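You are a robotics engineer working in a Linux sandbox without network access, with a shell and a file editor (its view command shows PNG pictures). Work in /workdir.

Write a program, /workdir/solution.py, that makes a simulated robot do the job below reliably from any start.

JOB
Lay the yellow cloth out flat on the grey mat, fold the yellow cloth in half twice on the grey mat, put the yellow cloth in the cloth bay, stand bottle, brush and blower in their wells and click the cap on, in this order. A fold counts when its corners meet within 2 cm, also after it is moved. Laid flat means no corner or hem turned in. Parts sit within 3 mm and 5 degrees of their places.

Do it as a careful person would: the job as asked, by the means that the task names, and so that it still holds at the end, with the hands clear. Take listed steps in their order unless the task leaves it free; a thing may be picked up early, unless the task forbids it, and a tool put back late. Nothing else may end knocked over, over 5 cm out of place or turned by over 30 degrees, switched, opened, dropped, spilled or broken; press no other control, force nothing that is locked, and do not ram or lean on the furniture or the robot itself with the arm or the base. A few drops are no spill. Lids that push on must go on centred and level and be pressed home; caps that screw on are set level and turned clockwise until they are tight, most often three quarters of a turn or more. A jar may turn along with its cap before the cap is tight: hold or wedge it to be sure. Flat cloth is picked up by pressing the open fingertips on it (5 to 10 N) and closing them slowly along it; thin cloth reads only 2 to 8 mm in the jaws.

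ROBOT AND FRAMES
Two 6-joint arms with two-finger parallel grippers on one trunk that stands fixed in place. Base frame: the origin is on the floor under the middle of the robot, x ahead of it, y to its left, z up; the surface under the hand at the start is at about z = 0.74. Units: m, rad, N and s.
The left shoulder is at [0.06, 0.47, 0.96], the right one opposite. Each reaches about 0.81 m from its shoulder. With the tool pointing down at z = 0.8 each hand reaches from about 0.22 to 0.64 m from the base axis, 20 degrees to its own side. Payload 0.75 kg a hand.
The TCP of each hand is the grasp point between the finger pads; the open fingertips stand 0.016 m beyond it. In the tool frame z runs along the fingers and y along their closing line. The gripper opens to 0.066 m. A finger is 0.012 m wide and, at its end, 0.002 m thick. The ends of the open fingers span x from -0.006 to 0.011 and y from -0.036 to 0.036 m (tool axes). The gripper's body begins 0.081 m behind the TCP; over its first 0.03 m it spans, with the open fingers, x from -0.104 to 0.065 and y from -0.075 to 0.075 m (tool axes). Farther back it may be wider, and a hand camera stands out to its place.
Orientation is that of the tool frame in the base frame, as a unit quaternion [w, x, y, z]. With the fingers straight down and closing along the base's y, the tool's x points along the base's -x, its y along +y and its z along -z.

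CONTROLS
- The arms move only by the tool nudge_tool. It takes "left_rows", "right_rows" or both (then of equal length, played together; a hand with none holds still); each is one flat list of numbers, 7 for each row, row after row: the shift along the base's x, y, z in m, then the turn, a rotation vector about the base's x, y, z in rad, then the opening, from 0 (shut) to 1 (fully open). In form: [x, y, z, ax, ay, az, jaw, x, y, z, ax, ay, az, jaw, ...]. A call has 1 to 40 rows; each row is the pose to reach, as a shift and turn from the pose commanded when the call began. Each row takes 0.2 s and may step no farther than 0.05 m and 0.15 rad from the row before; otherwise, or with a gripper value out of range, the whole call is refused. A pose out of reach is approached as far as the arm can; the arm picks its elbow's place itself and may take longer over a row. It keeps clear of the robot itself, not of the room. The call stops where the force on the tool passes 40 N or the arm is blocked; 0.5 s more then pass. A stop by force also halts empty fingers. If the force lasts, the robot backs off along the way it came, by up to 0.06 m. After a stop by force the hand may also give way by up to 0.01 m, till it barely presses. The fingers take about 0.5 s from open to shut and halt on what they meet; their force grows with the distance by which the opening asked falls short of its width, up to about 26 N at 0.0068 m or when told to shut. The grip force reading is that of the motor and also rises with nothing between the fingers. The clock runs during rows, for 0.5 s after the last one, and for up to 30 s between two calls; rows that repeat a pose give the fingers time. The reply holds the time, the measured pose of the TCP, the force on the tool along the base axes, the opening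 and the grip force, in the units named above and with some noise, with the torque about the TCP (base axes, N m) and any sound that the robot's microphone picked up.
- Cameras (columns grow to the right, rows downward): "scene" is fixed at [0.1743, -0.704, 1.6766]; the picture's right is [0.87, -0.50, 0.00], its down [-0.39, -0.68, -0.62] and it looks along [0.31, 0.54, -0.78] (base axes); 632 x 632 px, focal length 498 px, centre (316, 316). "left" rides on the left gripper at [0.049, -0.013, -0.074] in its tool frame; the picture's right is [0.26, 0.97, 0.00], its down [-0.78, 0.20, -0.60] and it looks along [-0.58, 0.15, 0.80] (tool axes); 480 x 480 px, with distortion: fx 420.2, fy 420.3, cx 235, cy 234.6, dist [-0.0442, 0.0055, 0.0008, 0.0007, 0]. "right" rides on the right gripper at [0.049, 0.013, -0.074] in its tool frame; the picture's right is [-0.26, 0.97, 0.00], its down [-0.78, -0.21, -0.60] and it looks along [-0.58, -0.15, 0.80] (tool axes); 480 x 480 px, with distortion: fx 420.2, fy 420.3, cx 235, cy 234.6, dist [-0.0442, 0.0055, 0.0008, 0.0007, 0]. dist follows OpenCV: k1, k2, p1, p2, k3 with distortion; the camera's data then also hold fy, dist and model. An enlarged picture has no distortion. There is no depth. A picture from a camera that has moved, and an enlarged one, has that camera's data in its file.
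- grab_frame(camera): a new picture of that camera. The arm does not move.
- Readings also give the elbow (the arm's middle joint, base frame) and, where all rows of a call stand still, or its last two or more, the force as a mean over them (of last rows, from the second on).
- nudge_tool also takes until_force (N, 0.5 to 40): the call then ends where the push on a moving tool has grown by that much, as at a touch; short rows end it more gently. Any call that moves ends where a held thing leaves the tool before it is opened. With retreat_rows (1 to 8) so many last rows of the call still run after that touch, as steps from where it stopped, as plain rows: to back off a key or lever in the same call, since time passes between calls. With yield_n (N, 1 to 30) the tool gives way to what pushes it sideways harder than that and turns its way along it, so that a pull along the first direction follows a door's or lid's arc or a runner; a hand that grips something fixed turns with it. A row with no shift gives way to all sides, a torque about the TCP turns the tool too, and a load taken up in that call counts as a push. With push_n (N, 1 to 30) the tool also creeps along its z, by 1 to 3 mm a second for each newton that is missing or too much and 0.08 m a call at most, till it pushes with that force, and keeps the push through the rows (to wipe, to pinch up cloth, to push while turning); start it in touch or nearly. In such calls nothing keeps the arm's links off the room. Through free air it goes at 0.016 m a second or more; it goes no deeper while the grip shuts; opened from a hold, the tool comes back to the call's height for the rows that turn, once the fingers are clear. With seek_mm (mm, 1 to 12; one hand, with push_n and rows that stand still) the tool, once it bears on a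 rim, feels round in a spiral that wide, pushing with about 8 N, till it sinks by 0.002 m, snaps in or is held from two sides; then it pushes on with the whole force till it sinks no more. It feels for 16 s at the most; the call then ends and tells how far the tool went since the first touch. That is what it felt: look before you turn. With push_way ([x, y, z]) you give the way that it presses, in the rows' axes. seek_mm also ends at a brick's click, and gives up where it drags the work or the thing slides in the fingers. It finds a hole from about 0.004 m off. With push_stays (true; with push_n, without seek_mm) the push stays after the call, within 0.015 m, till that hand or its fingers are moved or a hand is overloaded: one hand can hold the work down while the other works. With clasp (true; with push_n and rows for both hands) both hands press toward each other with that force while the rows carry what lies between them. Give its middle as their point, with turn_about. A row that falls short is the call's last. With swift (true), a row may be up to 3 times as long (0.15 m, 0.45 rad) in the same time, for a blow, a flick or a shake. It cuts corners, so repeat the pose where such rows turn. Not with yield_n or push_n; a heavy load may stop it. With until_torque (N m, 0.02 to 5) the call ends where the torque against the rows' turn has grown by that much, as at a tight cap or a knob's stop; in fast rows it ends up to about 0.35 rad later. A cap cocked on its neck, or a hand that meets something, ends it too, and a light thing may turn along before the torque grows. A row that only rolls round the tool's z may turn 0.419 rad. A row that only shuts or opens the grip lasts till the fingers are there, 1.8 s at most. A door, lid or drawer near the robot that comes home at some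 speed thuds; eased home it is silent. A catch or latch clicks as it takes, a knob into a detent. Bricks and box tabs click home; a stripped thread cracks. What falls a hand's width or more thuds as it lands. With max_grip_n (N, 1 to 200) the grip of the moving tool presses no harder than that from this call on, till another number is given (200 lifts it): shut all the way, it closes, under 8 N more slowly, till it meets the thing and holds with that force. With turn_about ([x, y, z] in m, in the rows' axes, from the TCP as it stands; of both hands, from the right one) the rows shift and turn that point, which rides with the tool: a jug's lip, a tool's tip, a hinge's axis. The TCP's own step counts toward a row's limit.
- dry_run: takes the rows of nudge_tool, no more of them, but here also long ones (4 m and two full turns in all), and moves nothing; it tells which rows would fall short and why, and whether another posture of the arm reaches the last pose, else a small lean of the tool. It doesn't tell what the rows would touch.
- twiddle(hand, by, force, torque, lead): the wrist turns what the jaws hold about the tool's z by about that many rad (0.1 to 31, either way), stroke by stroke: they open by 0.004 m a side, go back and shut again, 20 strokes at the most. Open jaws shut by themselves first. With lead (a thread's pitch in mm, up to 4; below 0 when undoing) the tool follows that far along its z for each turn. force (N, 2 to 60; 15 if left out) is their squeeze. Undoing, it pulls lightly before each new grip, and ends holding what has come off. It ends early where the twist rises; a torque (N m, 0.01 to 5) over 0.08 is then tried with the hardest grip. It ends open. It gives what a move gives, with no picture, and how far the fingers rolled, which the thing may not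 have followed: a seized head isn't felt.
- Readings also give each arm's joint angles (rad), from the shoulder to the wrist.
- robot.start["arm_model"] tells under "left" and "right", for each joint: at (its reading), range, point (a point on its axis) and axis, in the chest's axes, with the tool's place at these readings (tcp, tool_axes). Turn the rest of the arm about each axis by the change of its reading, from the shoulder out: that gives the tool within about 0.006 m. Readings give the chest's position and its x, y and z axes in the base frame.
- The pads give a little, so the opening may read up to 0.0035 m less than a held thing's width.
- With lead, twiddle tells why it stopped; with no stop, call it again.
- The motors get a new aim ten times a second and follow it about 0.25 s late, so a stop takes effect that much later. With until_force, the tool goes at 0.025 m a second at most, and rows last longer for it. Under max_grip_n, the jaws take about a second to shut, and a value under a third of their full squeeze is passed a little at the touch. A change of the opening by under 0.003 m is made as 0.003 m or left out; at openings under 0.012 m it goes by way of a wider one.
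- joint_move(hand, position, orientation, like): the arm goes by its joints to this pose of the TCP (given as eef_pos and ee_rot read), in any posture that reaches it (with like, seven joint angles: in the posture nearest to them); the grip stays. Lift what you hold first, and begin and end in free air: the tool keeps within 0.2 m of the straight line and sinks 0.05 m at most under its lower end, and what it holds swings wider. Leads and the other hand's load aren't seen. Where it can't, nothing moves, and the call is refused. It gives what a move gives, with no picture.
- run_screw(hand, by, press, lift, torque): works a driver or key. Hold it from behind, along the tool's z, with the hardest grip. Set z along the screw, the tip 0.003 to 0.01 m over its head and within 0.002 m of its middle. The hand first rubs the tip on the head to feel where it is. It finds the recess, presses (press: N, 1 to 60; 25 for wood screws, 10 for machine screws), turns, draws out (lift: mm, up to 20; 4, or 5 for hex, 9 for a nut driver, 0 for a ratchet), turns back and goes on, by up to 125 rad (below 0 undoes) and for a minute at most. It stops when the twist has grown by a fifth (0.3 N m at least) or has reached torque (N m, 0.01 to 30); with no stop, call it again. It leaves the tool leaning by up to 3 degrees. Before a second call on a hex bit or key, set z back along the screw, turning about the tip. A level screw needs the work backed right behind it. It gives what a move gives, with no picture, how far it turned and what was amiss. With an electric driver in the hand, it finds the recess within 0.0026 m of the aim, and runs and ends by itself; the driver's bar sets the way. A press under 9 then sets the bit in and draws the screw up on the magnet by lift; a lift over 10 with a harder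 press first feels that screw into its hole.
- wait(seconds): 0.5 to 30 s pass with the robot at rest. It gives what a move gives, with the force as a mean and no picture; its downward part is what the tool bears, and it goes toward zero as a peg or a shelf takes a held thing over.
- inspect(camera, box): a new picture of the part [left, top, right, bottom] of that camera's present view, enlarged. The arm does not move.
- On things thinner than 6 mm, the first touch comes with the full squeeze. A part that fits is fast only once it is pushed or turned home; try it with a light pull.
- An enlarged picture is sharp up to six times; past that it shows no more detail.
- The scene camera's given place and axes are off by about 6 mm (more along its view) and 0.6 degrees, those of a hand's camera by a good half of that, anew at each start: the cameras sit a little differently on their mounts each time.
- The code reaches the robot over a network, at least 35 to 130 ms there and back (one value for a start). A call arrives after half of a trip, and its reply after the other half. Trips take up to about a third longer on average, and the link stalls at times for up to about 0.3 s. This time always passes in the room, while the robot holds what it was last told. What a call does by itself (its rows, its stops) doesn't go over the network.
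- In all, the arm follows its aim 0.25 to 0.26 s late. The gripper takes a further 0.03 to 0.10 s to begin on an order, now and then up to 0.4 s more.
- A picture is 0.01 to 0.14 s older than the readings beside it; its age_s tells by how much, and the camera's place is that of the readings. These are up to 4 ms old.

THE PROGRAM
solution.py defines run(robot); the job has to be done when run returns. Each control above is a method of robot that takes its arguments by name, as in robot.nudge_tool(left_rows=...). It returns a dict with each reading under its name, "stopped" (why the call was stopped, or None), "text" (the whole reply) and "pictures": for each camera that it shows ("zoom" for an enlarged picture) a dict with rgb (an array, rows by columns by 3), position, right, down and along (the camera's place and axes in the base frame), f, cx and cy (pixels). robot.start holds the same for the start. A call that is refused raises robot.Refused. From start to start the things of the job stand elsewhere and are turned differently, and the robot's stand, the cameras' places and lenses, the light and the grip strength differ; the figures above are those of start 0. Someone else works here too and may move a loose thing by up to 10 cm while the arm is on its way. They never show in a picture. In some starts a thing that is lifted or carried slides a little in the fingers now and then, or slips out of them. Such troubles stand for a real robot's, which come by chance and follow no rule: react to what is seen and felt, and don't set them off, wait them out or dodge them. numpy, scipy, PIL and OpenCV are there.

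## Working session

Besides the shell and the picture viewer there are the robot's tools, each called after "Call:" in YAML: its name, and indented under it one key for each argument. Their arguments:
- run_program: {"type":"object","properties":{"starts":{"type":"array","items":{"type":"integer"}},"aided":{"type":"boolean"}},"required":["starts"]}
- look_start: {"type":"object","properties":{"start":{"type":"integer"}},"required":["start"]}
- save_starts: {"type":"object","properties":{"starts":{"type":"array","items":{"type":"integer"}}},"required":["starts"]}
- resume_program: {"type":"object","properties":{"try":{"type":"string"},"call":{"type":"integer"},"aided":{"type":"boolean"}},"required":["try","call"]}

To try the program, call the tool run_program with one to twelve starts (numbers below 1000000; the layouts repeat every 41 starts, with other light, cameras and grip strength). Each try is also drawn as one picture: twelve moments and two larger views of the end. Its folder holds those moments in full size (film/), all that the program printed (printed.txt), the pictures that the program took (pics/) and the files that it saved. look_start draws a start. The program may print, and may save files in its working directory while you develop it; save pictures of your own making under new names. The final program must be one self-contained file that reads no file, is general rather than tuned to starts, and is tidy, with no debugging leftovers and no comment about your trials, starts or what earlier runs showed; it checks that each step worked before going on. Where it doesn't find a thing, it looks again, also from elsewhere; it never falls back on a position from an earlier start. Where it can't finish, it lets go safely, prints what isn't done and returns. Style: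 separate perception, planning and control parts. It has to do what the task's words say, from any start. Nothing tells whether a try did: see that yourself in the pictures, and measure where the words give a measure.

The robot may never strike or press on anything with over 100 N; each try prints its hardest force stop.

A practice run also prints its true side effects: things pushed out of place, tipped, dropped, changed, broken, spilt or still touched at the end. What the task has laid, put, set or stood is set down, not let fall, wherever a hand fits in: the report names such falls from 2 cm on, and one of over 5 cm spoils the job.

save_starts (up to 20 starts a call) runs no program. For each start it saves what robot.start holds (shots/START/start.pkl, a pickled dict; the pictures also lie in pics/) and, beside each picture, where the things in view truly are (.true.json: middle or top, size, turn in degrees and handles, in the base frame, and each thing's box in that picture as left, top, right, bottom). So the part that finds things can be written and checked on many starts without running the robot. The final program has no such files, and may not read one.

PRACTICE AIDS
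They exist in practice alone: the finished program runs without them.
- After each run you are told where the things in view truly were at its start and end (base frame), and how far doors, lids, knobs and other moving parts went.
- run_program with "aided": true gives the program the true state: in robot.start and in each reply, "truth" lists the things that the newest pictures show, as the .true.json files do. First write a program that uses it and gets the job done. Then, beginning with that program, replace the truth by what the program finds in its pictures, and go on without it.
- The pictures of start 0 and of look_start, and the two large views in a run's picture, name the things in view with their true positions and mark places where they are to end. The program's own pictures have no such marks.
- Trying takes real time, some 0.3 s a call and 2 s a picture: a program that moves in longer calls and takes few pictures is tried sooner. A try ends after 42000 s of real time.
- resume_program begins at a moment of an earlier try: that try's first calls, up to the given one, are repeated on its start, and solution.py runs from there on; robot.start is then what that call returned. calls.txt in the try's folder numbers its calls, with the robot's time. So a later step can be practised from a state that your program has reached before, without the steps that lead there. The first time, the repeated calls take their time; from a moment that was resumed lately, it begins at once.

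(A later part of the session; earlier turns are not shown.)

```bash
cd /workdir; sed -n 256,342p src/n_cloth.py; cat src/q_job.py
```

```text
    def spread_once(self, outline, square):
        """Take two corners, let the cloth hang from them, and lay it down again, with each face up in turn.

        What is turned under comes on top when the cloth is turned over, and there it unrolls as it trails."""
        if square is not None:
            candidates = side_candidates(outline, square, self.worn, self.turned)
            if square.support > 0.5 and not self.tried.drawn_near and norm(square.pose.p - near_place(self.room)) > 0.02:
                good = [pair for pair in candidates if pair[0] > 0.35 * max(other[0] for other in candidates)]
                if choose_pair(self.room, good, outline.centre) is None:
                    self.tried.drawn_near = True
                    return self.draw(outline, square, near_place(self.room))
        elif self.opposite:
            candidates = apex_candidates(outline, self.worn)
        elif not self.worn or Sheet(outline).excess(CLOTH_SIDE, STRIP_WIDTH) < 0.03:
            candidates = []  # an untouched heap, or doubled cloth that would stay so between two hands
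        else:
            candidates = edge_candidates(outline, self.worn, self.turned)
        tips, self.opposite, self.tried = choose_pair(self.room, candidates, outline.centre), False, Tidying()
        if tips is None:
            self.turned = False
            outline = self.take_from_heap(outline)
        else:
            self.pinch_tips(tips, edge_turn(tips))
        out = AHEAD if leads_ahead(self.rig.tip("left"), self.rig.tip("right"), outline.centre) else -AHEAD
        middle = cloth_place(self.room, -1)
        span = 0.305 - sum(0.014 if tip.square else 0.022 for tip in (tips or {}).values())
        if square is None or tips is None or self.span() < span - 0.02:
            span = self.stretch(np.array([middle[0], -0.02, 0]), out) - 0.008
            if span > 0.33:
                self.carry([self.corner_holds(np.array([middle[0], -0.02, 0]) + 0.04 * out, out, span, 0.012)])
                self.worn, self.opposite = [self.rig.tip(hand) - 0.015 * SIDE[hand] * LEFTWARD for hand in HANDS], True
                self.turned = False
                self.release(0.6)
                return
        self.turned = not self.turned
        way = -out if self.turned else out
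        for end, travel in lay_places(self.room, way, not self.turned):
            ends = self.corner_holds(end, out, span - 0.006, 0.016 if self.turned else 0.006)
            if can_hold(self.room, ends):
                break
        self.lay(ends, way, 0.275 if self.turned else 0.285, travel, 0.3 * (way[0] < 0), 1.25, 0.15)
        self.worn = [end.tip + 0.01 * unit(way - SIDE[hand] * LEFTWARD) for hand, end in ends.items()]
        self.release(0.5)
        self.middle = at_height(end - 0.14 * way, TABLE)

    def stroke(self, strokes):
        """Press the shut fingertips down and slide them along."""
        rig = self.rig
        firsts, shut = {hand: first for hand, (first, _) in strokes.items()}, {hand: 0.0 for hand in strokes}
        self.approach(firsts, shut)
        self.touch(firsts, shut, 5.0)
        for _ in range(3):
            rig.glide({hand: [last.at(at_height(last.tip, rig.tip(hand)[2])).pose] for hand, (_, last) in strokes.items()},
                      0.05, push_n=5.0, push_way=[0, 0, -1])
            if all(norm((rig.tip(hand) - last.tip)[:2]) < 0.002 for hand, (_, last) in strokes.items()):
                break
        rig.glide({hand: [rig.tool(hand).shifted(0.015 * UP), hover_over(last)] for hand, (_, last) in strokes.items()}, 0.1)

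    def sweep(self, hand, first, last):
        """Push a corner that is turned in on top back out with a skimming finger, and bend its crease the other way."""
        rig, jaws = self.rig, {hand: 0.032 / JAW_SPAN}
        self.approach({hand: first}, jaws)
        rig.glide({hand: [first.pose.shifted(0.011 * UP)]}, 0.08)
        rig.settle({hand: first.pose.shifted(0.011 * UP)}, 0.002, 2)
        rig.glide({hand: [last.pose.shifted(0.011 * UP)]}, 0.05)
        rig.glide({hand: [last.pose]}, 0.04)
        rig.grip(jaws, 3, push_n=6.0, push_way=[0, 0, -1])
        rig.grip({hand: 0.025 / JAW_SPAN}, 3)
        rig.shift({hand: [0.03 * UP, 0.02 * UP]}, 0.08)
        rig.withdraw([hand], 0.025)

    def sweep_corners(self, square, places):
        """Sweep those of these corners that are in reach and have not been swept. Gives whether there were any."""
        plans = {place: plan_sweep(self.room, square, place) for place in places if place not in self.tried.swept}
        for place, plan in plans.items():
            if plan:
                self.tried.swept.add(place)
                self.sweep(*plan)
        return any(plans.values())

    def draw(self, outline, square, middle):
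        """Draw the cloth over the mat. That pulls out its pleats, and unrolls what is turned under at its trailing end."""
        self.stroke(plan_drag(self.room, outline, square, middle))
        self.worn, self.middle = [point + middle - square.pose.p for point in self.worn], middle

    def on_mat(self, points):
# ======================================================================================================
# The job
# ======================================================================================================
class Job:
    """The steps in their order. Each begins with a look at what the one before has left."""
    CLOTH_TIME = 1500  # s; after that the cloth is given up
    REFOLD_TIME = 1000  # s; after that a doubtful fold is let stand

    def __init__(self, robot):
        self.rig = Rig(robot)
        self.cloth = self.parts = None
        self.stage = 0  # of the cloth: 0 not folded, 1 folded once, 2 folded twice, 3 brought to the bay
        self.doubts = []
        self.undone = ["lay the cloth flat, fold it twice and put it in the bay"] + [
            f"stand the {name} in its well" for name in WELLS] + ["click the cap on"]

    def check_fold(self, outline, deep, allowed, what):
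        """Whether the cloth has the outline of an even fold; late in the job, a fair one will do."""
        excess = Sheet(outline).excess(deep, STRIP_WIDTH)
        if excess > allowed and self.rig.clock > self.REFOLD_TIME and excess < 0.06:
            self.doubts.append(f"{what} may be uneven")
            return True
        return excess <= allowed

    def start_anew(self, outline, open_corner, why):
        self.cloth.shake_out(outline, open_corner)
        self.stage = 0
        raise Failed(why)

    def advance_cloth(self):
        """The cloth's next step. Gives whether it is seen folded in the bay."""
        cloth, room = self.cloth, self.rig.room
        if self.stage == 0:
            self.doubts = []
            cloth.fold_first(cloth.spread(self.CLOTH_TIME))
        elif self.stage == 1:
            outline = cloth.outline(distance=0.38)
            if not self.check_fold(outline, CLOTH_SIDE - 0.003, 0.028, "the first fold"):
                self.start_anew(outline, 3, "the first fold is uneven")
            cloth.fold_second(outline)
        elif self.stage == 2:
            self.parts.find_case()
            outline = cloth.outline(distance=0.3)
            if not self.check_fold(outline, STRIP_WIDTH + 0.002, 0.035, "the second fold"):
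                self.start_anew(outline, 2, "the second fold is uneven")
            cloth.stow(outline)
        else:
            self.parts.find_case()
            outline = cloth.outline(["right"], 0.3, BAY_FLOOR + 0.004)
            inside = np.abs(room.case.inv()(outline.points[outline.known])[:, :2]).max() < BAY_HALF + 0.006
            if not (inside and self.check_fold(outline, STRIP_WIDTH + 0.002, 0.035, "the cloth in the bay")):
                self.start_anew(outline, 2, "it does not lie well in the bay")
            return True
        self.stage += 1
        return False

    def pack_cloth(self):
        """A step that fails is tried again; cloth that is not as that step needs it is spread anew."""
        failures = 0
        while True:
            try:
                if self.advance_cloth():
                    break
                failures = 0
            except Failed as trouble:
                print("the cloth:", trouble)
                self.cloth.put_down()
                failures += 1
                if self.rig.clock > self.CLOTH_TIME or failures > 8:
                    raise
                self.stage = self.stage if failures < 4 else 0
        self.rig.room.bay_filled = True

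    def do(self):
        self.parts = PartWork(self.rig, survey(self.rig))
        self.cloth = ClothWork(self.rig)
        self.parts.clear_the_way()
        self.pack_cloth()
        self.undone.pop(0)
        for name in PROFILES:
            self.parts.seat(name)
            self.undone.pop(0)

    def stand_clear(self):
        """Set down what is still held, and take the hands away."""
        for step in ([self.cloth.put_down, lambda: self.rig.rest(*HANDS)] if self.cloth else []):
            try:
                step()
            except (Failed, self.rig.robot.Refused) as trouble:
                print("standing clear:", trouble)


def run(robot):
    job = Job(robot)
    try:
        job.do()
    except (Failed, robot.Refused) as trouble:
        print("Stopped:", trouble)
    job.stand_clear()
    print("; ".join(["Not done: " + ", ".join(job.undone) if job.undone else "Done"] + job.doubts))
```

```bash
cd /workdir; cat src/d_cloth.py; grep -n "def robot_mask" -A32 src/c_calib.py
```

```text
# ======================================================================================================
# Perception: the leaflet and the cloth
# ======================================================================================================
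def ground_grid(corner, shape, cell, z):
    return at_height(np.asarray(corner) + cell * np.stack(np.indices(shape), -1), z)


def top_view(view, ground, arms):
    """The colours that a picture has at these points, and where it shows them unhidden by the robot."""
    pixels = view.project(ground)
    clear = view.shows(ground, 2) & (sample(robot_mask(view, arms).astype(np.float32), pixels) < 0.01)
    return sample(view.colours(), pixels), clear


def is_yellow(colours):
    red, blue = colours[..., 0], colours[..., 1]
    return (blue < -0.36) & (red > -0.08) & (red < 0.45)


def far_corner(view, guess, way, outward):
    """The strip's far corner near a guess, as a hand sees it past the cloth that it holds; or None."""
    along, out = np.meshgrid(np.arange(-0.03, 0.03, 0.001), np.arange(-0.02, 0.04, 0.001))
    ground = at_height(guess + along[..., None] * way + out[..., None] * outward, TABLE + 0.005)
    cloth = ndimage.binary_opening(is_yellow(sample(view.colours(), view.project(ground))) & view.shows(ground, 2))
    if cloth.sum() < 30:
        return None
    side = np.percentile(np.where(cloth, out, -1).max(0)[cloth.any(0)], 70)
    cloth &= out > side - 0.02
    return guess + side * outward + np.median(np.where(cloth, along, -1).max(1)[cloth.any(1)]) * way


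def find_leaflet(views, calibration):
    """The frame at the middle of the leaflet's foot, with x into the leaflet; None if it is not seen."""
    cell, corner, shape = 0.005, np.array([-0.05, -0.6]), (120, 240)
    ground = calibration.mat(ground_grid(corner, shape, cell, TABLE))
    white, seen = np.zeros(shape, np.float32), np.zeros(shape, np.float32)
    for view in views:
        colours, clear = top_view(view, ground, calibration.arm)
        table = table_colour(colours[clear])
        if table is not None:
            red, blue, light = (colours - table).transpose(2, 0, 1)
            white += clear & (red > 0.1) & (blue < -0.1) & (blue > -0.6) & (light > 0.05)
            seen += clear
    white /= np.maximum(seen, 1)
    local = ground_grid(-cell * np.array([20, 52]), (41, 105), cell, 0.0)
    best = (0.25, None)
    for yaw in np.radians(np.arange(-24, 25, 1.0)):
        x, y = (local @ rot_z(yaw))[..., :2].transpose(2, 0, 1)
        pattern = np.where((x > -0.02) & (x < 0.015) & (np.abs(y) < LEAFLET_HALF + 0.03), -1.0, 0.0)
        pattern[(x > 0) & (x < 0.015) & (np.abs(y) < LEAFLET_HALF)] = 1
        scores = cv2.matchTemplate(white, pattern.astype(np.float32), cv2.TM_CCORR) / (pattern > 0).sum()
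        if scores.max() > best[0]:
            index = np.array(np.unravel_index(scores.argmax(), scores.shape))
            best = (scores.max(), calibration.mat @ Pose(at_height(corner + cell * (index + [20, 52]), 0.0), rot_z(yaw)))
    return best[1]


class Tip:
    """A point where the cloth's outline turns sharply; `angles` are taken over 12, 30 and 70 mm of the outline."""

    def __init__(self, index, point, out, angles):
        self.index, self.point, self.out, self.angles = index, point, out, angles
        near, middle, far = np.degrees(angles)
        self.square = near < 125 and abs(middle - 90) < 22 and far > 65
        sharp = np.clip((150 - near) / 45, 0.1, 1)
        self.score = sharp * np.clip((135 - middle) / 35, 0.05, 1) * np.clip((150 - far) / 50, 0.2, 1)
        self.depth = np.interp(middle, [50, 80], [0.014, 0.018])  # how far in it is pinched, and with what opening
        self.opening = np.clip(2 * self.depth * np.tan(min(angles[1], 2.0) / 2) + 0.016, 0.028, 0.046)


class Outline:
    """The cloth's outline on a level plane: what is yellow in every picture that shows it."""
    CELL, CORNER, SHAPE = 0.002, np.array([0.17, -0.75]), (360, 720)

    def __init__(self, views, calibration, z=TABLE + 0.002, detail=None):
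        """With `detail`, only the surroundings of that point are traced, on a finer grid."""
        if detail is not None:
            self.CELL, self.CORNER, self.SHAPE = 0.0005, detail[:2] - 0.04, (160, 160)
        ground = ground_grid(self.CORNER, self.SHAPE, self.CELL, z)
        on_table = calibration.mat.inv()(ground)[..., 0] > -MAT_HALF - 0.022
        seen, cloth, vivid = np.zeros(self.SHAPE, bool), on_table, np.zeros(self.SHAPE, bool)
        for view in views:
            colours, clear = top_view(view, ground, calibration.arm)
            yellow = is_yellow(colours)
            seen, cloth, vivid = seen | clear, cloth & (yellow | ~clear), vivid | (clear & yellow & (colours[..., 1] < -0.7))
        labels, count = ndimage.label(ndimage.binary_closing(cloth & seen))
        sizes = ndimage.sum(vivid, labels, np.arange(1, count + 1))
        self.found = count > 0 and sizes.max() > 25
        if not self.found:
            return
        self.mask = ndimage.binary_fill_holes(labels == sizes.argmax() + 1)
        self.area = self.mask.sum() * self.CELL ** 2
        self.centre = ground[self.mask].mean(0)
        contours = cv2.findContours(self.mask.astype(np.uint8), cv2.RETR_EXTERNAL, cv2.CHAIN_APPROX_NONE)[0]
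        cells = max(contours, key=len)[:, 0, ::-1]
        rim = ndimage.gaussian_filter1d(cells.astype(float), 0.8, axis=0, mode="wrap")
        lengths = np.r_[0, np.cumsum(norm(np.diff(np.vstack([rim, rim[:1]]), axis=0)))]
        rim = resample(np.vstack([rim, rim[:1]]), np.interp(np.arange(0, lengths[-1], 1.0), lengths, np.arange(len(lengths))))
        self.known = ~ndimage.binary_dilation(~seen, iterations=3)[tuple(np.round(rim).astype(int).T)]
        self.points = at_height(self.CORNER + self.CELL * rim, TABLE)
        self.angles = [self.inner_angles(reach) for reach in (0.012, 0.03, 0.07)]
        self.tips = self.find_tips()

    def inner_angles(self, reach):
        steps = int(round(reach / self.CELL))
        back, on = (unit(np.roll(self.points, s, 0) - self.points) for s in (steps, -steps))
        return np.arctan2(np.cross(on, back)[:, 2], (on * back).sum(1)) % (2 * np.pi), back, on

    def tip_at(self, index):
        _, back, on = self.angles[1]
        return Tip(index, self.points[index], -unit(back[index] + on[index]), [angles[0][index] for angles in self.angles])

    def find_tips(self):
        near, middle, _ = (angles[0] for angles in self.angles)
        turn = near + 0.5 * middle
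        clear = ndimage.minimum_filter1d(self.known, 7, mode="wrap")
        peaks = (turn == ndimage.minimum_filter1d(turn, 17, mode="wrap")) & (near < 2.55) & (middle < 2.6) & clear
        return [self.tip_at(index) for index in np.flatnonzero(peaks)]

    def tip_near(self, point):
        """The best tip near a point, or else the nearest place on the outline."""
        near = [tip for tip in self.tips if norm(tip.point - at_height(point, TABLE)) < 0.04]
        return max(near, key=lambda tip: tip.score) if near else self.tip_at(norm(self.points - point).argmin())

    def tip_towards(self, way):
        return self.tip_near(self.points[(self.points @ way).argmax()])

    def gaps(self):
        """The middle of each stretch of the outline that no picture showed, the longest first."""
        labels, count = ndimage.label(~self.known)
        stretches = sorted((self.points[labels == k + 1] for k in range(count)), key=len, reverse=True)
        return [stretch.mean(0) for stretch in stretches if len(stretch) > 4]

    def offset(self, point, outward, reach=0.02):
        """How far outside of a point the outline runs, over `reach` to each side of it; None if it is not seen there."""
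        offsets = (self.points[self.known] - point if self.found else np.zeros((0, 3))) @ np.column_stack([outward, np.cross(UP, outward)])
        near = (np.abs(offsets) < [0.028, reach]).all(1)
        return np.median(offsets[near, 0]) if near.sum() > 0.5 * reach / self.CELL else None

    def corner(self, guess, a, b):
        """Where the edges that face the directions a and b meet, near a guess; None if they are not seen there."""
        offsets = [self.offset(guess - 0.03 * other, outward) for outward, other in ((a, b), (b, a))]
        return None if None in offsets else guess + offsets[0] * a + offsets[1] * b

    def bluntness(self, corner):
        """The sharpest angle near a corner; None if it is not all seen. A turned-in corner leaves two blunt ones."""
        near = norm(self.points - corner) < 0.024 if self.found else np.zeros(0, bool)
        return self.inner_angles(0.005)[0][near].min() if near.sum() > 20 and self.known[near].all() else None

    def between(self, a, b):
        """The outline from tip a to tip b, counter-clockwise."""
        return np.roll(self.points, -a.index, 0)[:(b.index - a.index) % len(self.points) + 1]


class Sheet:
    """Four straight edges fitted to an outline. Corners: near right, far right, far left, near left."""

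    def __init__(self, outline):
        points = outline.points[outline.known]
        box = at_height(cv2.boxPoints(cv2.minAreaRect(points[:, :2].astype(np.float32))), TABLE)
        corners = box[np.argsort([bearing(corner - box.mean(0)) for corner in box])]
        for _ in range(3):
            starts, ways = corners, unit(np.roll(corners, -1, 0) - corners)
            offsets = np.einsum("nkj,kj->nk", points[:, None] - starts, np.cross(ways, UP))
            owner, lines = np.abs(offsets).argmin(1), []
            for k in range(4):
                side = points[owner == k] if (owner == k).sum() > 5 else np.roll(corners, -k, 0)[:2]
                vx, vy, x, y = cv2.fitLine((side[:, :2] * 1000).astype(np.float32), cv2.DIST_HUBER, 1.5, 0.01, 0.001)[:, 0]
                lines.append(np.cross([x / 1000, y / 1000, 1], [vx, vy, 0]))
            meetings = np.cross(np.roll(lines, 1, 0), lines)
            if np.abs(meetings[:, 2]).min() > 0.5:
                corners = at_height(meetings[:, :2] / meetings[:, 2:], TABLE)
        self.corners, self.centre = corners, corners.mean(0)
        self.sides = norm(np.roll(corners, -1, 0) - corners)  # right, far, left, near
        self.across = unit(corners[2] + corners[3] - corners[0] - corners[1])
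        self.ahead = np.cross(self.across, UP)
        self.ragged = np.abs(offsets).min(1).max()  # the outline's largest departure from the edges
        self.blunt = np.array([norm(points - corner).min() for corner in corners])  # what each corner lacks

    def excess(self, deep, wide):
        """How far the outline is from that of evenly folded cloth of this size."""
        return max(np.abs(self.sides - [deep, wide, deep, wide]).max(), 1.4 * self.ragged)


class Square:
    """What the whole cloth would cover, laid along as much of the outline as it can be; it may be a little skew.

    Corners: near right, far right, far left, near left. The rim has 16 places from each corner on."""

    def __init__(self, outline, trusted=np.zeros(3)):
        """The edge that faces the direction `trusted` is preferred."""
        points, middles = outline.points[outline.known] - outline.centre, np.arange(-0.08, 0.08, 0.001)

        def two_edges(angle):
            along = points @ heading(angle) - middles[:, None]
            beyond = np.abs(along) - CLOTH_SIDE / 2 + 0.002
            scores = (np.exp(-(beyond / 0.005) ** 2) * (1 + 0.3 * np.sign(along) * (heading(angle) @ trusted))
                      - np.clip(beyond / 0.008 - 1, 0, 1)).sum(1)
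            return scores.max(), angle, middles[scores.argmax()]
        yaw = max(np.radians(np.arange(-45, 45, 1.5)), key=lambda angle: two_edges(angle)[0] + two_edges(angle + np.pi / 2)[0])
        scores, angles, offsets = np.transpose([max(two_edges(yaw + quarter + more) for more in np.radians(np.arange(-5, 5.1, 0.25)))
                                                for quarter in (0, np.pi / 2)])
        self.support = scores.sum() * outline.CELL / (4 * CLOTH_SIDE)  # the share of its rim that the outline follows
        signs = np.array([[-1, -1], [1, -1], [1, 1], [-1, 1]])
        self.corners = outline.centre + at_height((offsets + CLOTH_SIDE / 2 * signs) @ np.linalg.inv([heading(a)[:2] for a in angles]).T, 0)
        self.corners[:, 2] = TABLE
        self.pose = Pose(self.corners.mean(0), rot_z(angles.mean() - np.pi / 4))
        self.skew = angles[1] - angles[0] - np.pi / 2  # above zero, the near right and far left corners are too far apart
        self.rim = np.linspace(self.corners, np.roll(self.corners, -1, 0), 16, endpoint=False).transpose(1, 0, 2).reshape(-1, 3)
        self.lack = norm(self.rim[:, None] - outline.points).min(1)  # how far each place on the rim is from the cloth

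    def faults(self, allowed):
        """The corners, and the worst place of each edge between them, where cloth is lacking."""
        edges = [first + 3 + self.lack[first + 3:first + 14].argmax() for first in (0, 16, 32, 48)]
        return ([place for place in (0, 16, 32, 48) if self.lack[place] > allowed + 0.001]
                + [place for place in edges if self.lack[place] > allowed and 3 < place % 16 < 13])

    def outward(self, place):
        corner = 16 * (place // 16)
        return unit((self.rim[place] if place == corner else self.rim[corner + 8]) - self.pose.p)
361:def robot_mask(view, arms):
362-    """Pixels that the robot itself may cover."""
363-    mask = np.zeros(view.size[::-1], np.uint8)
364-    for hand in HANDS:
365-        if hand == view.camera:
366-            tool = view.pose @ arms[hand].mount.inv()
367-            inward = np.array([0, (JAW_SPAN - view.opening[hand]) / 2 + 0.001, 0])
368-            hull = np.vstack([FINGER + [0, 0, 0.002], [[0.035, 0.036, -0.05], [0.035, 0.08, -0.06],
369-                                                       [-0.03, 0.037, -0.06], [-0.03, 0.08, -0.06]]]) - inward
370-            for side in (1, -1):
371-                points = hull * [1, side, 1]
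372-                pairs = np.linspace(points[:, None], points[None], 8).reshape(-1, 3)
373-                pairs = tool(pairs)[(tool(pairs) - view.pose.p) @ view.pose.r[:, 2] > 0.01]
374-                fill(mask, cv2.convexHull(view.project(pairs).astype(np.float32))[:, 0], 1)
375-            mask = cv2.dilate(mask, np.ones((5, 5), np.uint8))
376-            continue
377-        for centre, radius in zip(*robot_balls(arms[hand], view.joints[hand])):
378-            depth = (centre - view.pose.p) @ view.pose.r[:, 2]
379-            if depth > 0.05:
380-                pixel = tuple(int(v) for v in np.clip(view.project(centre), -5000, 5000))
381-                cv2.circle(mask, pixel, int(1.1 * radius * view.focal[0] / depth) + 2, 1, -1)
382-    return mask > 0
383-
384-
385-# Balls (x, y, z, radius) that cover a gripper, in its tool frame.
386-GRIPPER_BALLS = np.array(
387-    [[0.004, y, 0.006, 0.011] for y in (-0.034, -0.017, 0, 0.017, 0.034)]
388-    + [[0.002, y, -0.015, 0.016] for y in (-0.038, 0, 0.038)] + [[0, y, -0.045, 0.024] for y in (-0.044, 0, 0.044)]
389-    + [[0, y, -0.088, 0.032] for y in (-0.05, 0, 0.05)] + [[0.047, y, -0.09, 0.02] for y in (-0.013, 0.013)]
390-    + [[-0.045, 0, -0.11, 0.028], [-0.078, -0.012, -0.108, 0.028], [-0.078, 0.012, -0.108, 0.028],
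391-       [0, 0, -0.13, 0.042], [0, 0, -0.165, 0.04]])
392-FINGER_BALLS = 11  # so many of them, the first, cover the fingers
393-
```

```bash
cd /workdir; cat src/a_head.py src/m_control.py; cat dev/runner.py
```

```text
"""Pack the screen cleaning kit: spread and fold the cloth, stow it, stand the parts, click the cap on.

The file has five parts: the known shapes, kinematics, perception, planning, and control with the job itself.
All poses are true poses in a frame whose table top is z = TABLE; the arms' readings are mapped into it by a
calibration that the program makes from its own pictures.
"""
from copy import copy
from itertools import islice, permutations, product, tee

import cv2
import numpy as np
from scipy import ndimage
from scipy.optimize import least_squares
from scipy.spatial.transform import Rotation

HANDS = ("left", "right")
UP = np.array([0.0, 0.0, 1.0])

# ======================================================================================================
# Known shapes (m)
# ======================================================================================================
TABLE = 0.74
BOARD_TOP = 0.748
BAY_FLOOR = 0.752
CASE_TOP = 0.776
MAT_HALF = 0.2
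CLOTH_SIDE = 0.315
STRIP_WIDTH = 0.153  # of the cloth folded once
LEAFLET_HALF, LEAFLET_LEAN, LEAFLET_TOP = 0.21, 0.35, TABLE + 0.27
PLATFORM_FRONT, PLATFORM_TOP = 0.21, 0.835  # the robot's own platform
# In the case's frame the origin is the middle of the cloth bay and x points to the wells.
BOARD_BOX = (-0.176, 0.164, -0.13, 0.13)
CASE_BOX = (-0.102, 0.160, -0.103, 0.103)
BAY_HALF = 0.099
BLOCK_BOX = (0.099, 0.157, -0.1, 0.1)
WELLS = {"bottle": (0.128, 0.062, 0.0168), "brush": (0.128, 0.004, 0.0103), "blower": (0.128, -0.058, 0.0208)}
# The parts are solids of revolution. Rings from the foot up: height, radius, and the colour from there to the next ring.
PROFILES = {
    "bottle": [(0, 0.0148, "white"), (0.0015, 0.016, "white"), (0.03, 0.016, "teal"), (0.0665, 0.016, "white"),
               (0.073, 0.016, "white"), (0.0792, 0.0128, "white"), (0.0793, 0.0092, "white"), (0.0913, 0.0092, "white"),
               (0.0914, 0.006, "white"), (0.098, 0.006, "white"), (0.1025, 0.003, None)],
    "brush": [(0, 0.0084, "red"), (0.0012, 0.0095, "red"), (0.0474, 0.0095, "steel"), (0.0576, 0.0089, "bristle"),
              (0.0785, 0.0118, "bristle"), (0.084, 0.008, None)],
    "blower": [(0, 0.018, "black"), (0.0025, 0.02, "black"), (0.044, 0.02, "black"), (0.056, 0.017, "black"),
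               (0.066, 0.0067, "orange"), (0.076, 0.0043, "orange"), (0.1, 0.002, None)],
    "cap": [(0, 0.012, "teal"), (0.028, 0.012, None)]}
CAP_SEAT = 0.0792  # the height of the cap's rim on the bottle

JAW_SPAN = 0.066
TIP = np.array([0.004, 0.0, 0.016])  # middle of the fingertips in the tool frame
# Outline of the open +y finger as its camera sees it: inner edge, tip, outer edge.
FINGER = np.array([[-0.0211, 0.0379, -0.0455], [-0.0002, 0.0323, 0.0143], [0.0094, 0.0323, 0.0143],
                   [0.0094, 0.0347, 0.0143], [0.0186, 0.0533, -0.0305]])


class Failed(Exception):
    """A step could not be done."""
# ======================================================================================================
# Control: moving the arms and taking pictures
# ======================================================================================================
class Rig:
    """The robot. It follows paths of joint readings, with each joint's aim led by its sag and friction."""
    ROW_TIME, ROW_SHIFT, ROW_TURN, CALL_ROWS = 0.2, 0.048, 0.145, 40
    LEAD = 0.9  # the share of a joint's friction by which its aim leads it

    def __init__(self, robot):
        self.robot = robot
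        self.calibration = self.room = None
        self.slack = {hand: np.zeros(6) for hand in HANDS}  # where each aim lies within its joint's friction, -1 to 1
        self.load = {hand: None for hand in HANDS}
        self.sounds = []
        self.read(robot.start)
        self.jaw = {hand: float(np.clip(self.opening[hand] / JAW_SPAN, 0, 1)) for hand in HANDS}

    def read(self, reply):
        self.reply, self.clock = reply, reply["clock"]
        self.listen(reply)
        self.joints = {hand: read_joints(hand, reply) for hand in HANDS}
        if "commanded pose is now the measured one" in (reply.get("stopped") or ""):
            self.slack = {hand: -np.divide(*servo_lead(hand, self.joints[hand])) / self.LEAD for hand in HANDS}
        self.opening = {hand: reply[hand + "_opening"] for hand in HANDS}
        self.force = {hand: np.array(reply.get(hand + "_mean force", reply[hand + "_wrist_force"])) for hand in HANDS}

    def listen(self, reply):
        if reply.get("heard"):
            self.sounds.append(str(reply["heard"]))

    def arm(self, hand):
        return self.calibration.arm[hand] if self.calibration else ArmModel(hand, np.zeros(18))

    def tool(self, hand):
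        return self.arm(hand).tool(self.joints[hand])

    def tip(self, hand):
        return self.tool(hand)(TIP)

    def view(self, camera, picture):
        view = View(camera, picture, self.joints, self.opening)
        if self.calibration:
            view.pose = self.calibration.camera_pose(view)
        return view

    def look(self, camera, box=None):
        if box is None:
            reply = self.robot.grab_frame(camera=camera)
        else:
            reply = self.robot.inspect(camera=camera, box=[int(round(edge)) for edge in box])
        self.listen(reply)
        return self.view(camera, next(iter(reply["pictures"].values())))

    def magnify(self, view, point):
        """An enlarged picture of a point that the camera's last picture shows."""
        middle = np.clip(view.project(point), 40, view.size - 41)
        return self.look(view.camera, [*(middle - 40), *(middle + 40)])

    def wait(self, seconds):
        self.read(self.robot.wait(seconds=seconds))

    def bend(self, hand):
        """Take an arm out of its fully stretched posture, in which the tool cannot be steered: raise it, then let the forearm down."""
        for step in ([0, -0.45, 0, 0, 0, 0], [0, 0.06, 0.6, 0, -0.25, 0]):
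            q = self.joints[hand] + step
            pose, angles = forward(hand, q), q * [SIDE[hand], 1, 1, SIDE[hand], 1, SIDE[hand]]
            self.read(self.robot.joint_move(hand=hand, position=pose.p.tolist(), like=np.insert(angles, 2, 0).tolist(),
                                            orientation=np.roll(Rotation.from_matrix(pose.r).as_quat(), 1).tolist()))

    def aim(self, hand, q):
        sag, friction = servo_lead(hand, q)
        return q + sag + self.LEAD * friction * self.slack[hand]

    def timed(self, paths, speed):
        """The paths at one point a row, eased in and out."""
        costs = []
        for hand, path in paths.items():
            poses = [forward(hand, q) for q in path]
            gaps = np.array([a.gap(b) for a, b in zip(poses, poses[1:])])
            costs += [gaps[:, 0] / speed, gaps[:, 1] / min(0.65, 8 * speed), np.abs(np.diff(path, axis=0)).max(1) / 0.9]
        clock = np.r_[0, np.cumsum(np.max(costs, 0) / self.ROW_TIME + 1e-6)]
        ramp = 2.5 if speed > 0.06 else 1.0
        for count in range(1, 2000):
            pace = np.minimum(1, np.minimum(np.arange(count) + 1, count - np.arange(count)) / ramp)
            if pace.sum() >= clock[-1]:
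                break
        places = np.interp(np.cumsum(pace) / pace.sum() * clock[-1], clock, np.arange(len(clock)))
        return {hand: resample(path, places) for hand, path in paths.items()}

    def play(self, tracks, jaws=None, **options):
        """Send the hands through joint readings, one a row. `jaws`: an opening for each row, by hand."""
        count = len(next(iter(tracks.values())))
        aims = {}
        for hand, track in tracks.items():
            last = self.joints[hand]
            aims[hand] = [np.r_[self.aim(hand, last), self.jaw[hand]]]
            for q, jaw in zip(track, (jaws or {}).get(hand, [self.jaw[hand]] * count)):
                self.slack[hand] = np.clip(self.slack[hand] + (q - last) / 0.0012, -1, 1)
                aims[hand].append(np.r_[self.aim(hand, q), jaw])
                last = q
        places = [0.0]
        for k in range(count):
            gaps = np.array([forward(hand, rows[k]).gap(forward(hand, rows[k + 1])) for hand, rows in aims.items()])
            pieces = int((gaps / [self.ROW_SHIFT, self.ROW_TURN]).max()) + 1
            places += list(k + np.arange(1, pieces + 1) / pieces)
        aims = {hand: resample(rows, places) for hand, rows in aims.items()}
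        for first in range(0, len(places) - 1, self.CALL_ROWS):
            rows = {}
            for hand, part in aims.items():
                origin = forward(hand, part[first])
                rows[hand] = [(pose.p - origin.p, rot_log(pose.r @ origin.r.T), row[6])
                              for row in part[first + 1:first + 1 + self.CALL_ROWS] for pose in [forward(hand, row)]]
            if self.send(rows, **options):
                break
        return self.reply["stopped"]

    def send(self, rows, **options):
        """One call with rows of (shift, turn, opening) by hand. Gives why it was stopped, or None."""
        flat = {hand + "_rows": [float(v) for shift, turn, jaw in part for v in (*shift, *turn, np.clip(jaw, 0, 1))]
                for hand, part in rows.items()}
        self.read(self.robot.nudge_tool(**flat, **options))
        for hand, part in rows.items():
            self.jaw[hand] = float(part[-1][2])
        return self.reply["stopped"]

    def follow(self, paths, speed=0.2, hold=0, jaws=None, **options):
        """Follow paths together; `jaws` are openings taken up on the way."""
        tracks = {hand: np.vstack([track] + [track[-1]] * hold) for hand, track in self.timed(stretch_paths(paths), speed).items()}
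        rows = {hand: [jaw] * len(tracks[hand]) for hand, jaw in (jaws or {}).items()}
        return self.play(tracks, rows, **options)

    def glide(self, poses, speed=0.15, **options):
        """Move along straight lines. `poses`: for each hand a list of the same length."""
        last, counts = {hand: self.tool(hand) for hand in poses}, []
        for stage in zip(*poses.values()):
            counts.append(max(steps_between(last[hand], pose) for hand, pose in zip(poses, stage)))
            last = dict(zip(poses, stage))
        paths = {hand: straight_path(self.arm(hand), self.joints[hand], way, counts) for hand, way in poses.items()}
        if any(path is None for path in paths.values()):
            raise Failed("a pose is out of reach")
        return self.follow(paths, speed, **options)

    def shift(self, shifts, speed, jaws=None):
        """Shift each hand by the first of its shifts that it can reach; failing that, as far as the arm gets."""
        poses = {hand: next(([pose] for by in options for pose in [self.tool(hand).shifted(by)]
                             if straight_path(self.arm(hand), self.joints[hand], [pose]) is not None), None)
                 for hand, options in shifts.items()}
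        try:
            if None not in poses.values():
                return self.glide(poses, speed, jaws=jaws)
        except Failed:
            pass
        return self.send({hand: [(t * options[0], LEVEL, (jaws or self.jaw)[hand]) for t in np.linspace(0.2, 1, 5)]
                          for hand, options in shifts.items()})

    def withdraw(self, hands, by=0.055):
        """Draw the hands back along their fingers, and towards their shoulders if reach demands it."""
        self.shift({hand: [by * (share * unit(at_height(SHOULDER[hand] - tool.p, 0)) - tool.r[:, 2]) for share in np.arange(0, 1.6, 0.2)]
                    for hand in hands for tool in [self.tool(hand)]}, 0.08)

    def route(self, goals):
        """Stages of paths to the goals: both hands at once if they pass each other, else one after the other."""
        choices = [tee(free_paths(self.room, hand, self.joints[hand], goal, self.opening[hand], self.load[hand]), 1)[0]
                   for hand, goal in goals.items()]
        least = min(0.02, self.room.arms_apart(self.joints) - 0.003, self.room.arms_apart({**self.joints, **goals}) - 0.003)
        for count in (1, None):
            for paths in product(*(islice(copy(choice), count) for choice in choices)):
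                paths = dict(zip(goals, paths))
                for groups in ([list(goals)], [[hand] for hand in goals], [[hand] for hand in reversed(goals)]):
                    joints, stages, gap = dict(self.joints), [], np.inf
                    for group in groups:
                        stages.append(stretch_paths({hand: paths[hand] for hand in group}))
                        for step in zip(*stages[-1].values()):
                            joints.update(zip(group, step))
                            gap = min(gap, self.room.arms_apart(joints))
                    if gap >= least:
                        return stages
        return None

    def travel(self, goals, speed=0.22, jaws=None, **options):
        """Go to joint readings by a free way, if need be by way of the resting poses."""
        if not goals:
            return
        stages = self.route(goals)
        for hand in goals:
            detour = None if stages else self.route({hand: resting_joints(self.room, hand)})
            if detour:
                self.follow(detour[0], speed)
                stages = self.route(goals)
        if not stages:
            raise Failed("the arms have no free way")
        for stage in stages:
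            if self.follow(stage, speed, jaws={hand: jaw for hand, jaw in (jaws or {}).items() if hand in stage}, **options):
                raise Failed("an arm was stopped on its way: " + self.reply["stopped"])

    def settle(self, poses, within=0.001, tries=4):
        """Correct the hands' poses in free air until they are there."""
        for _ in range(tries):
            goals = {hand: self.arm(hand).joints(pose, self.joints[hand]) for hand, pose in poses.items()
                     if np.dot(self.tool(hand).gap(pose), [1, 0.06]) > within}
            goals = {hand: np.array([q, q]) for hand, q in goals.items() if q is not None}
            if not goals:
                break
            self.play(goals)

    def grip(self, jaws, rows=1, **options):
        """Bring the jaws to these openings, evenly over so many rows, with the arms still."""
        return self.send({hand: [(np.zeros(3), np.zeros(3), value) for value in np.linspace(self.jaw[hand], jaw, rows + 1)[1:]]
                          for hand, jaw in jaws.items()}, **options)

    def sight(self, targets, distance, **how):
        """Pictures of a target from each named hand."""
        goals = {}
        for hand, target in targets.items():
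            others = {**self.joints, **goals} if goals or len(targets) == 1 else None
            goal = plan_view(self.room, hand, target, distance, others, load=self.load[hand], **how)
            if goal is not None:
                goals[hand] = goal
        return self.look_from(goals)

    def look_from(self, goals):
        """Take the hands to these joint readings, and a picture from each."""
        self.travel(goals, hold=1, jaws={hand: 1.0 for hand in goals if self.load[hand] is None})
        return [self.learn(hand) for hand in goals]

    def learn(self, hand):
        """A picture from a hand. As long as the case is untouched, it also improves the calibration."""
        view = self.look(hand)
        if self.room.pushed_case is None:
            self.calibration.add(view)
        return view

    def rest(self, *hands):
        self.travel({hand: resting_joints(self.room, hand) for hand in hands})
import sys; sys.path.insert(0,'/workdir/dev')
from devrun import *
def run(robot):
    seed=seed_of(); name=None
    for f in sorted(glob.glob(f'/workdir/queue/{seed}_*.py')):
        try: os.rename(f,f+'.taken'); name=f; break
        except OSError: pass
    code=open(name+'.taken').read() if name else open('/workdir/queue/all.py').read()
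    open('job.py','w').write(code); print(name,time.strftime('%X'))
    d=Log(robot); rig=Rig(robot); G=dict(globals(),d=d,rig=rig,robot=robot,seed=seed,rng=np.random.default_rng(seed))
    try: exec(compile(open('/workdir/dev/jobs.py').read(),'jobs.py','exec'),G); exec(compile(code,'job.py','exec'),G)
    except Exception as e:
        d.P('ERR',[(f.filename.split("/")[-1],f.lineno) for f in traceback.extract_tb(sys.exc_info()[2])[1:] if 'devrun' not in f.filename],repr(e))
    finally: d.save()
```

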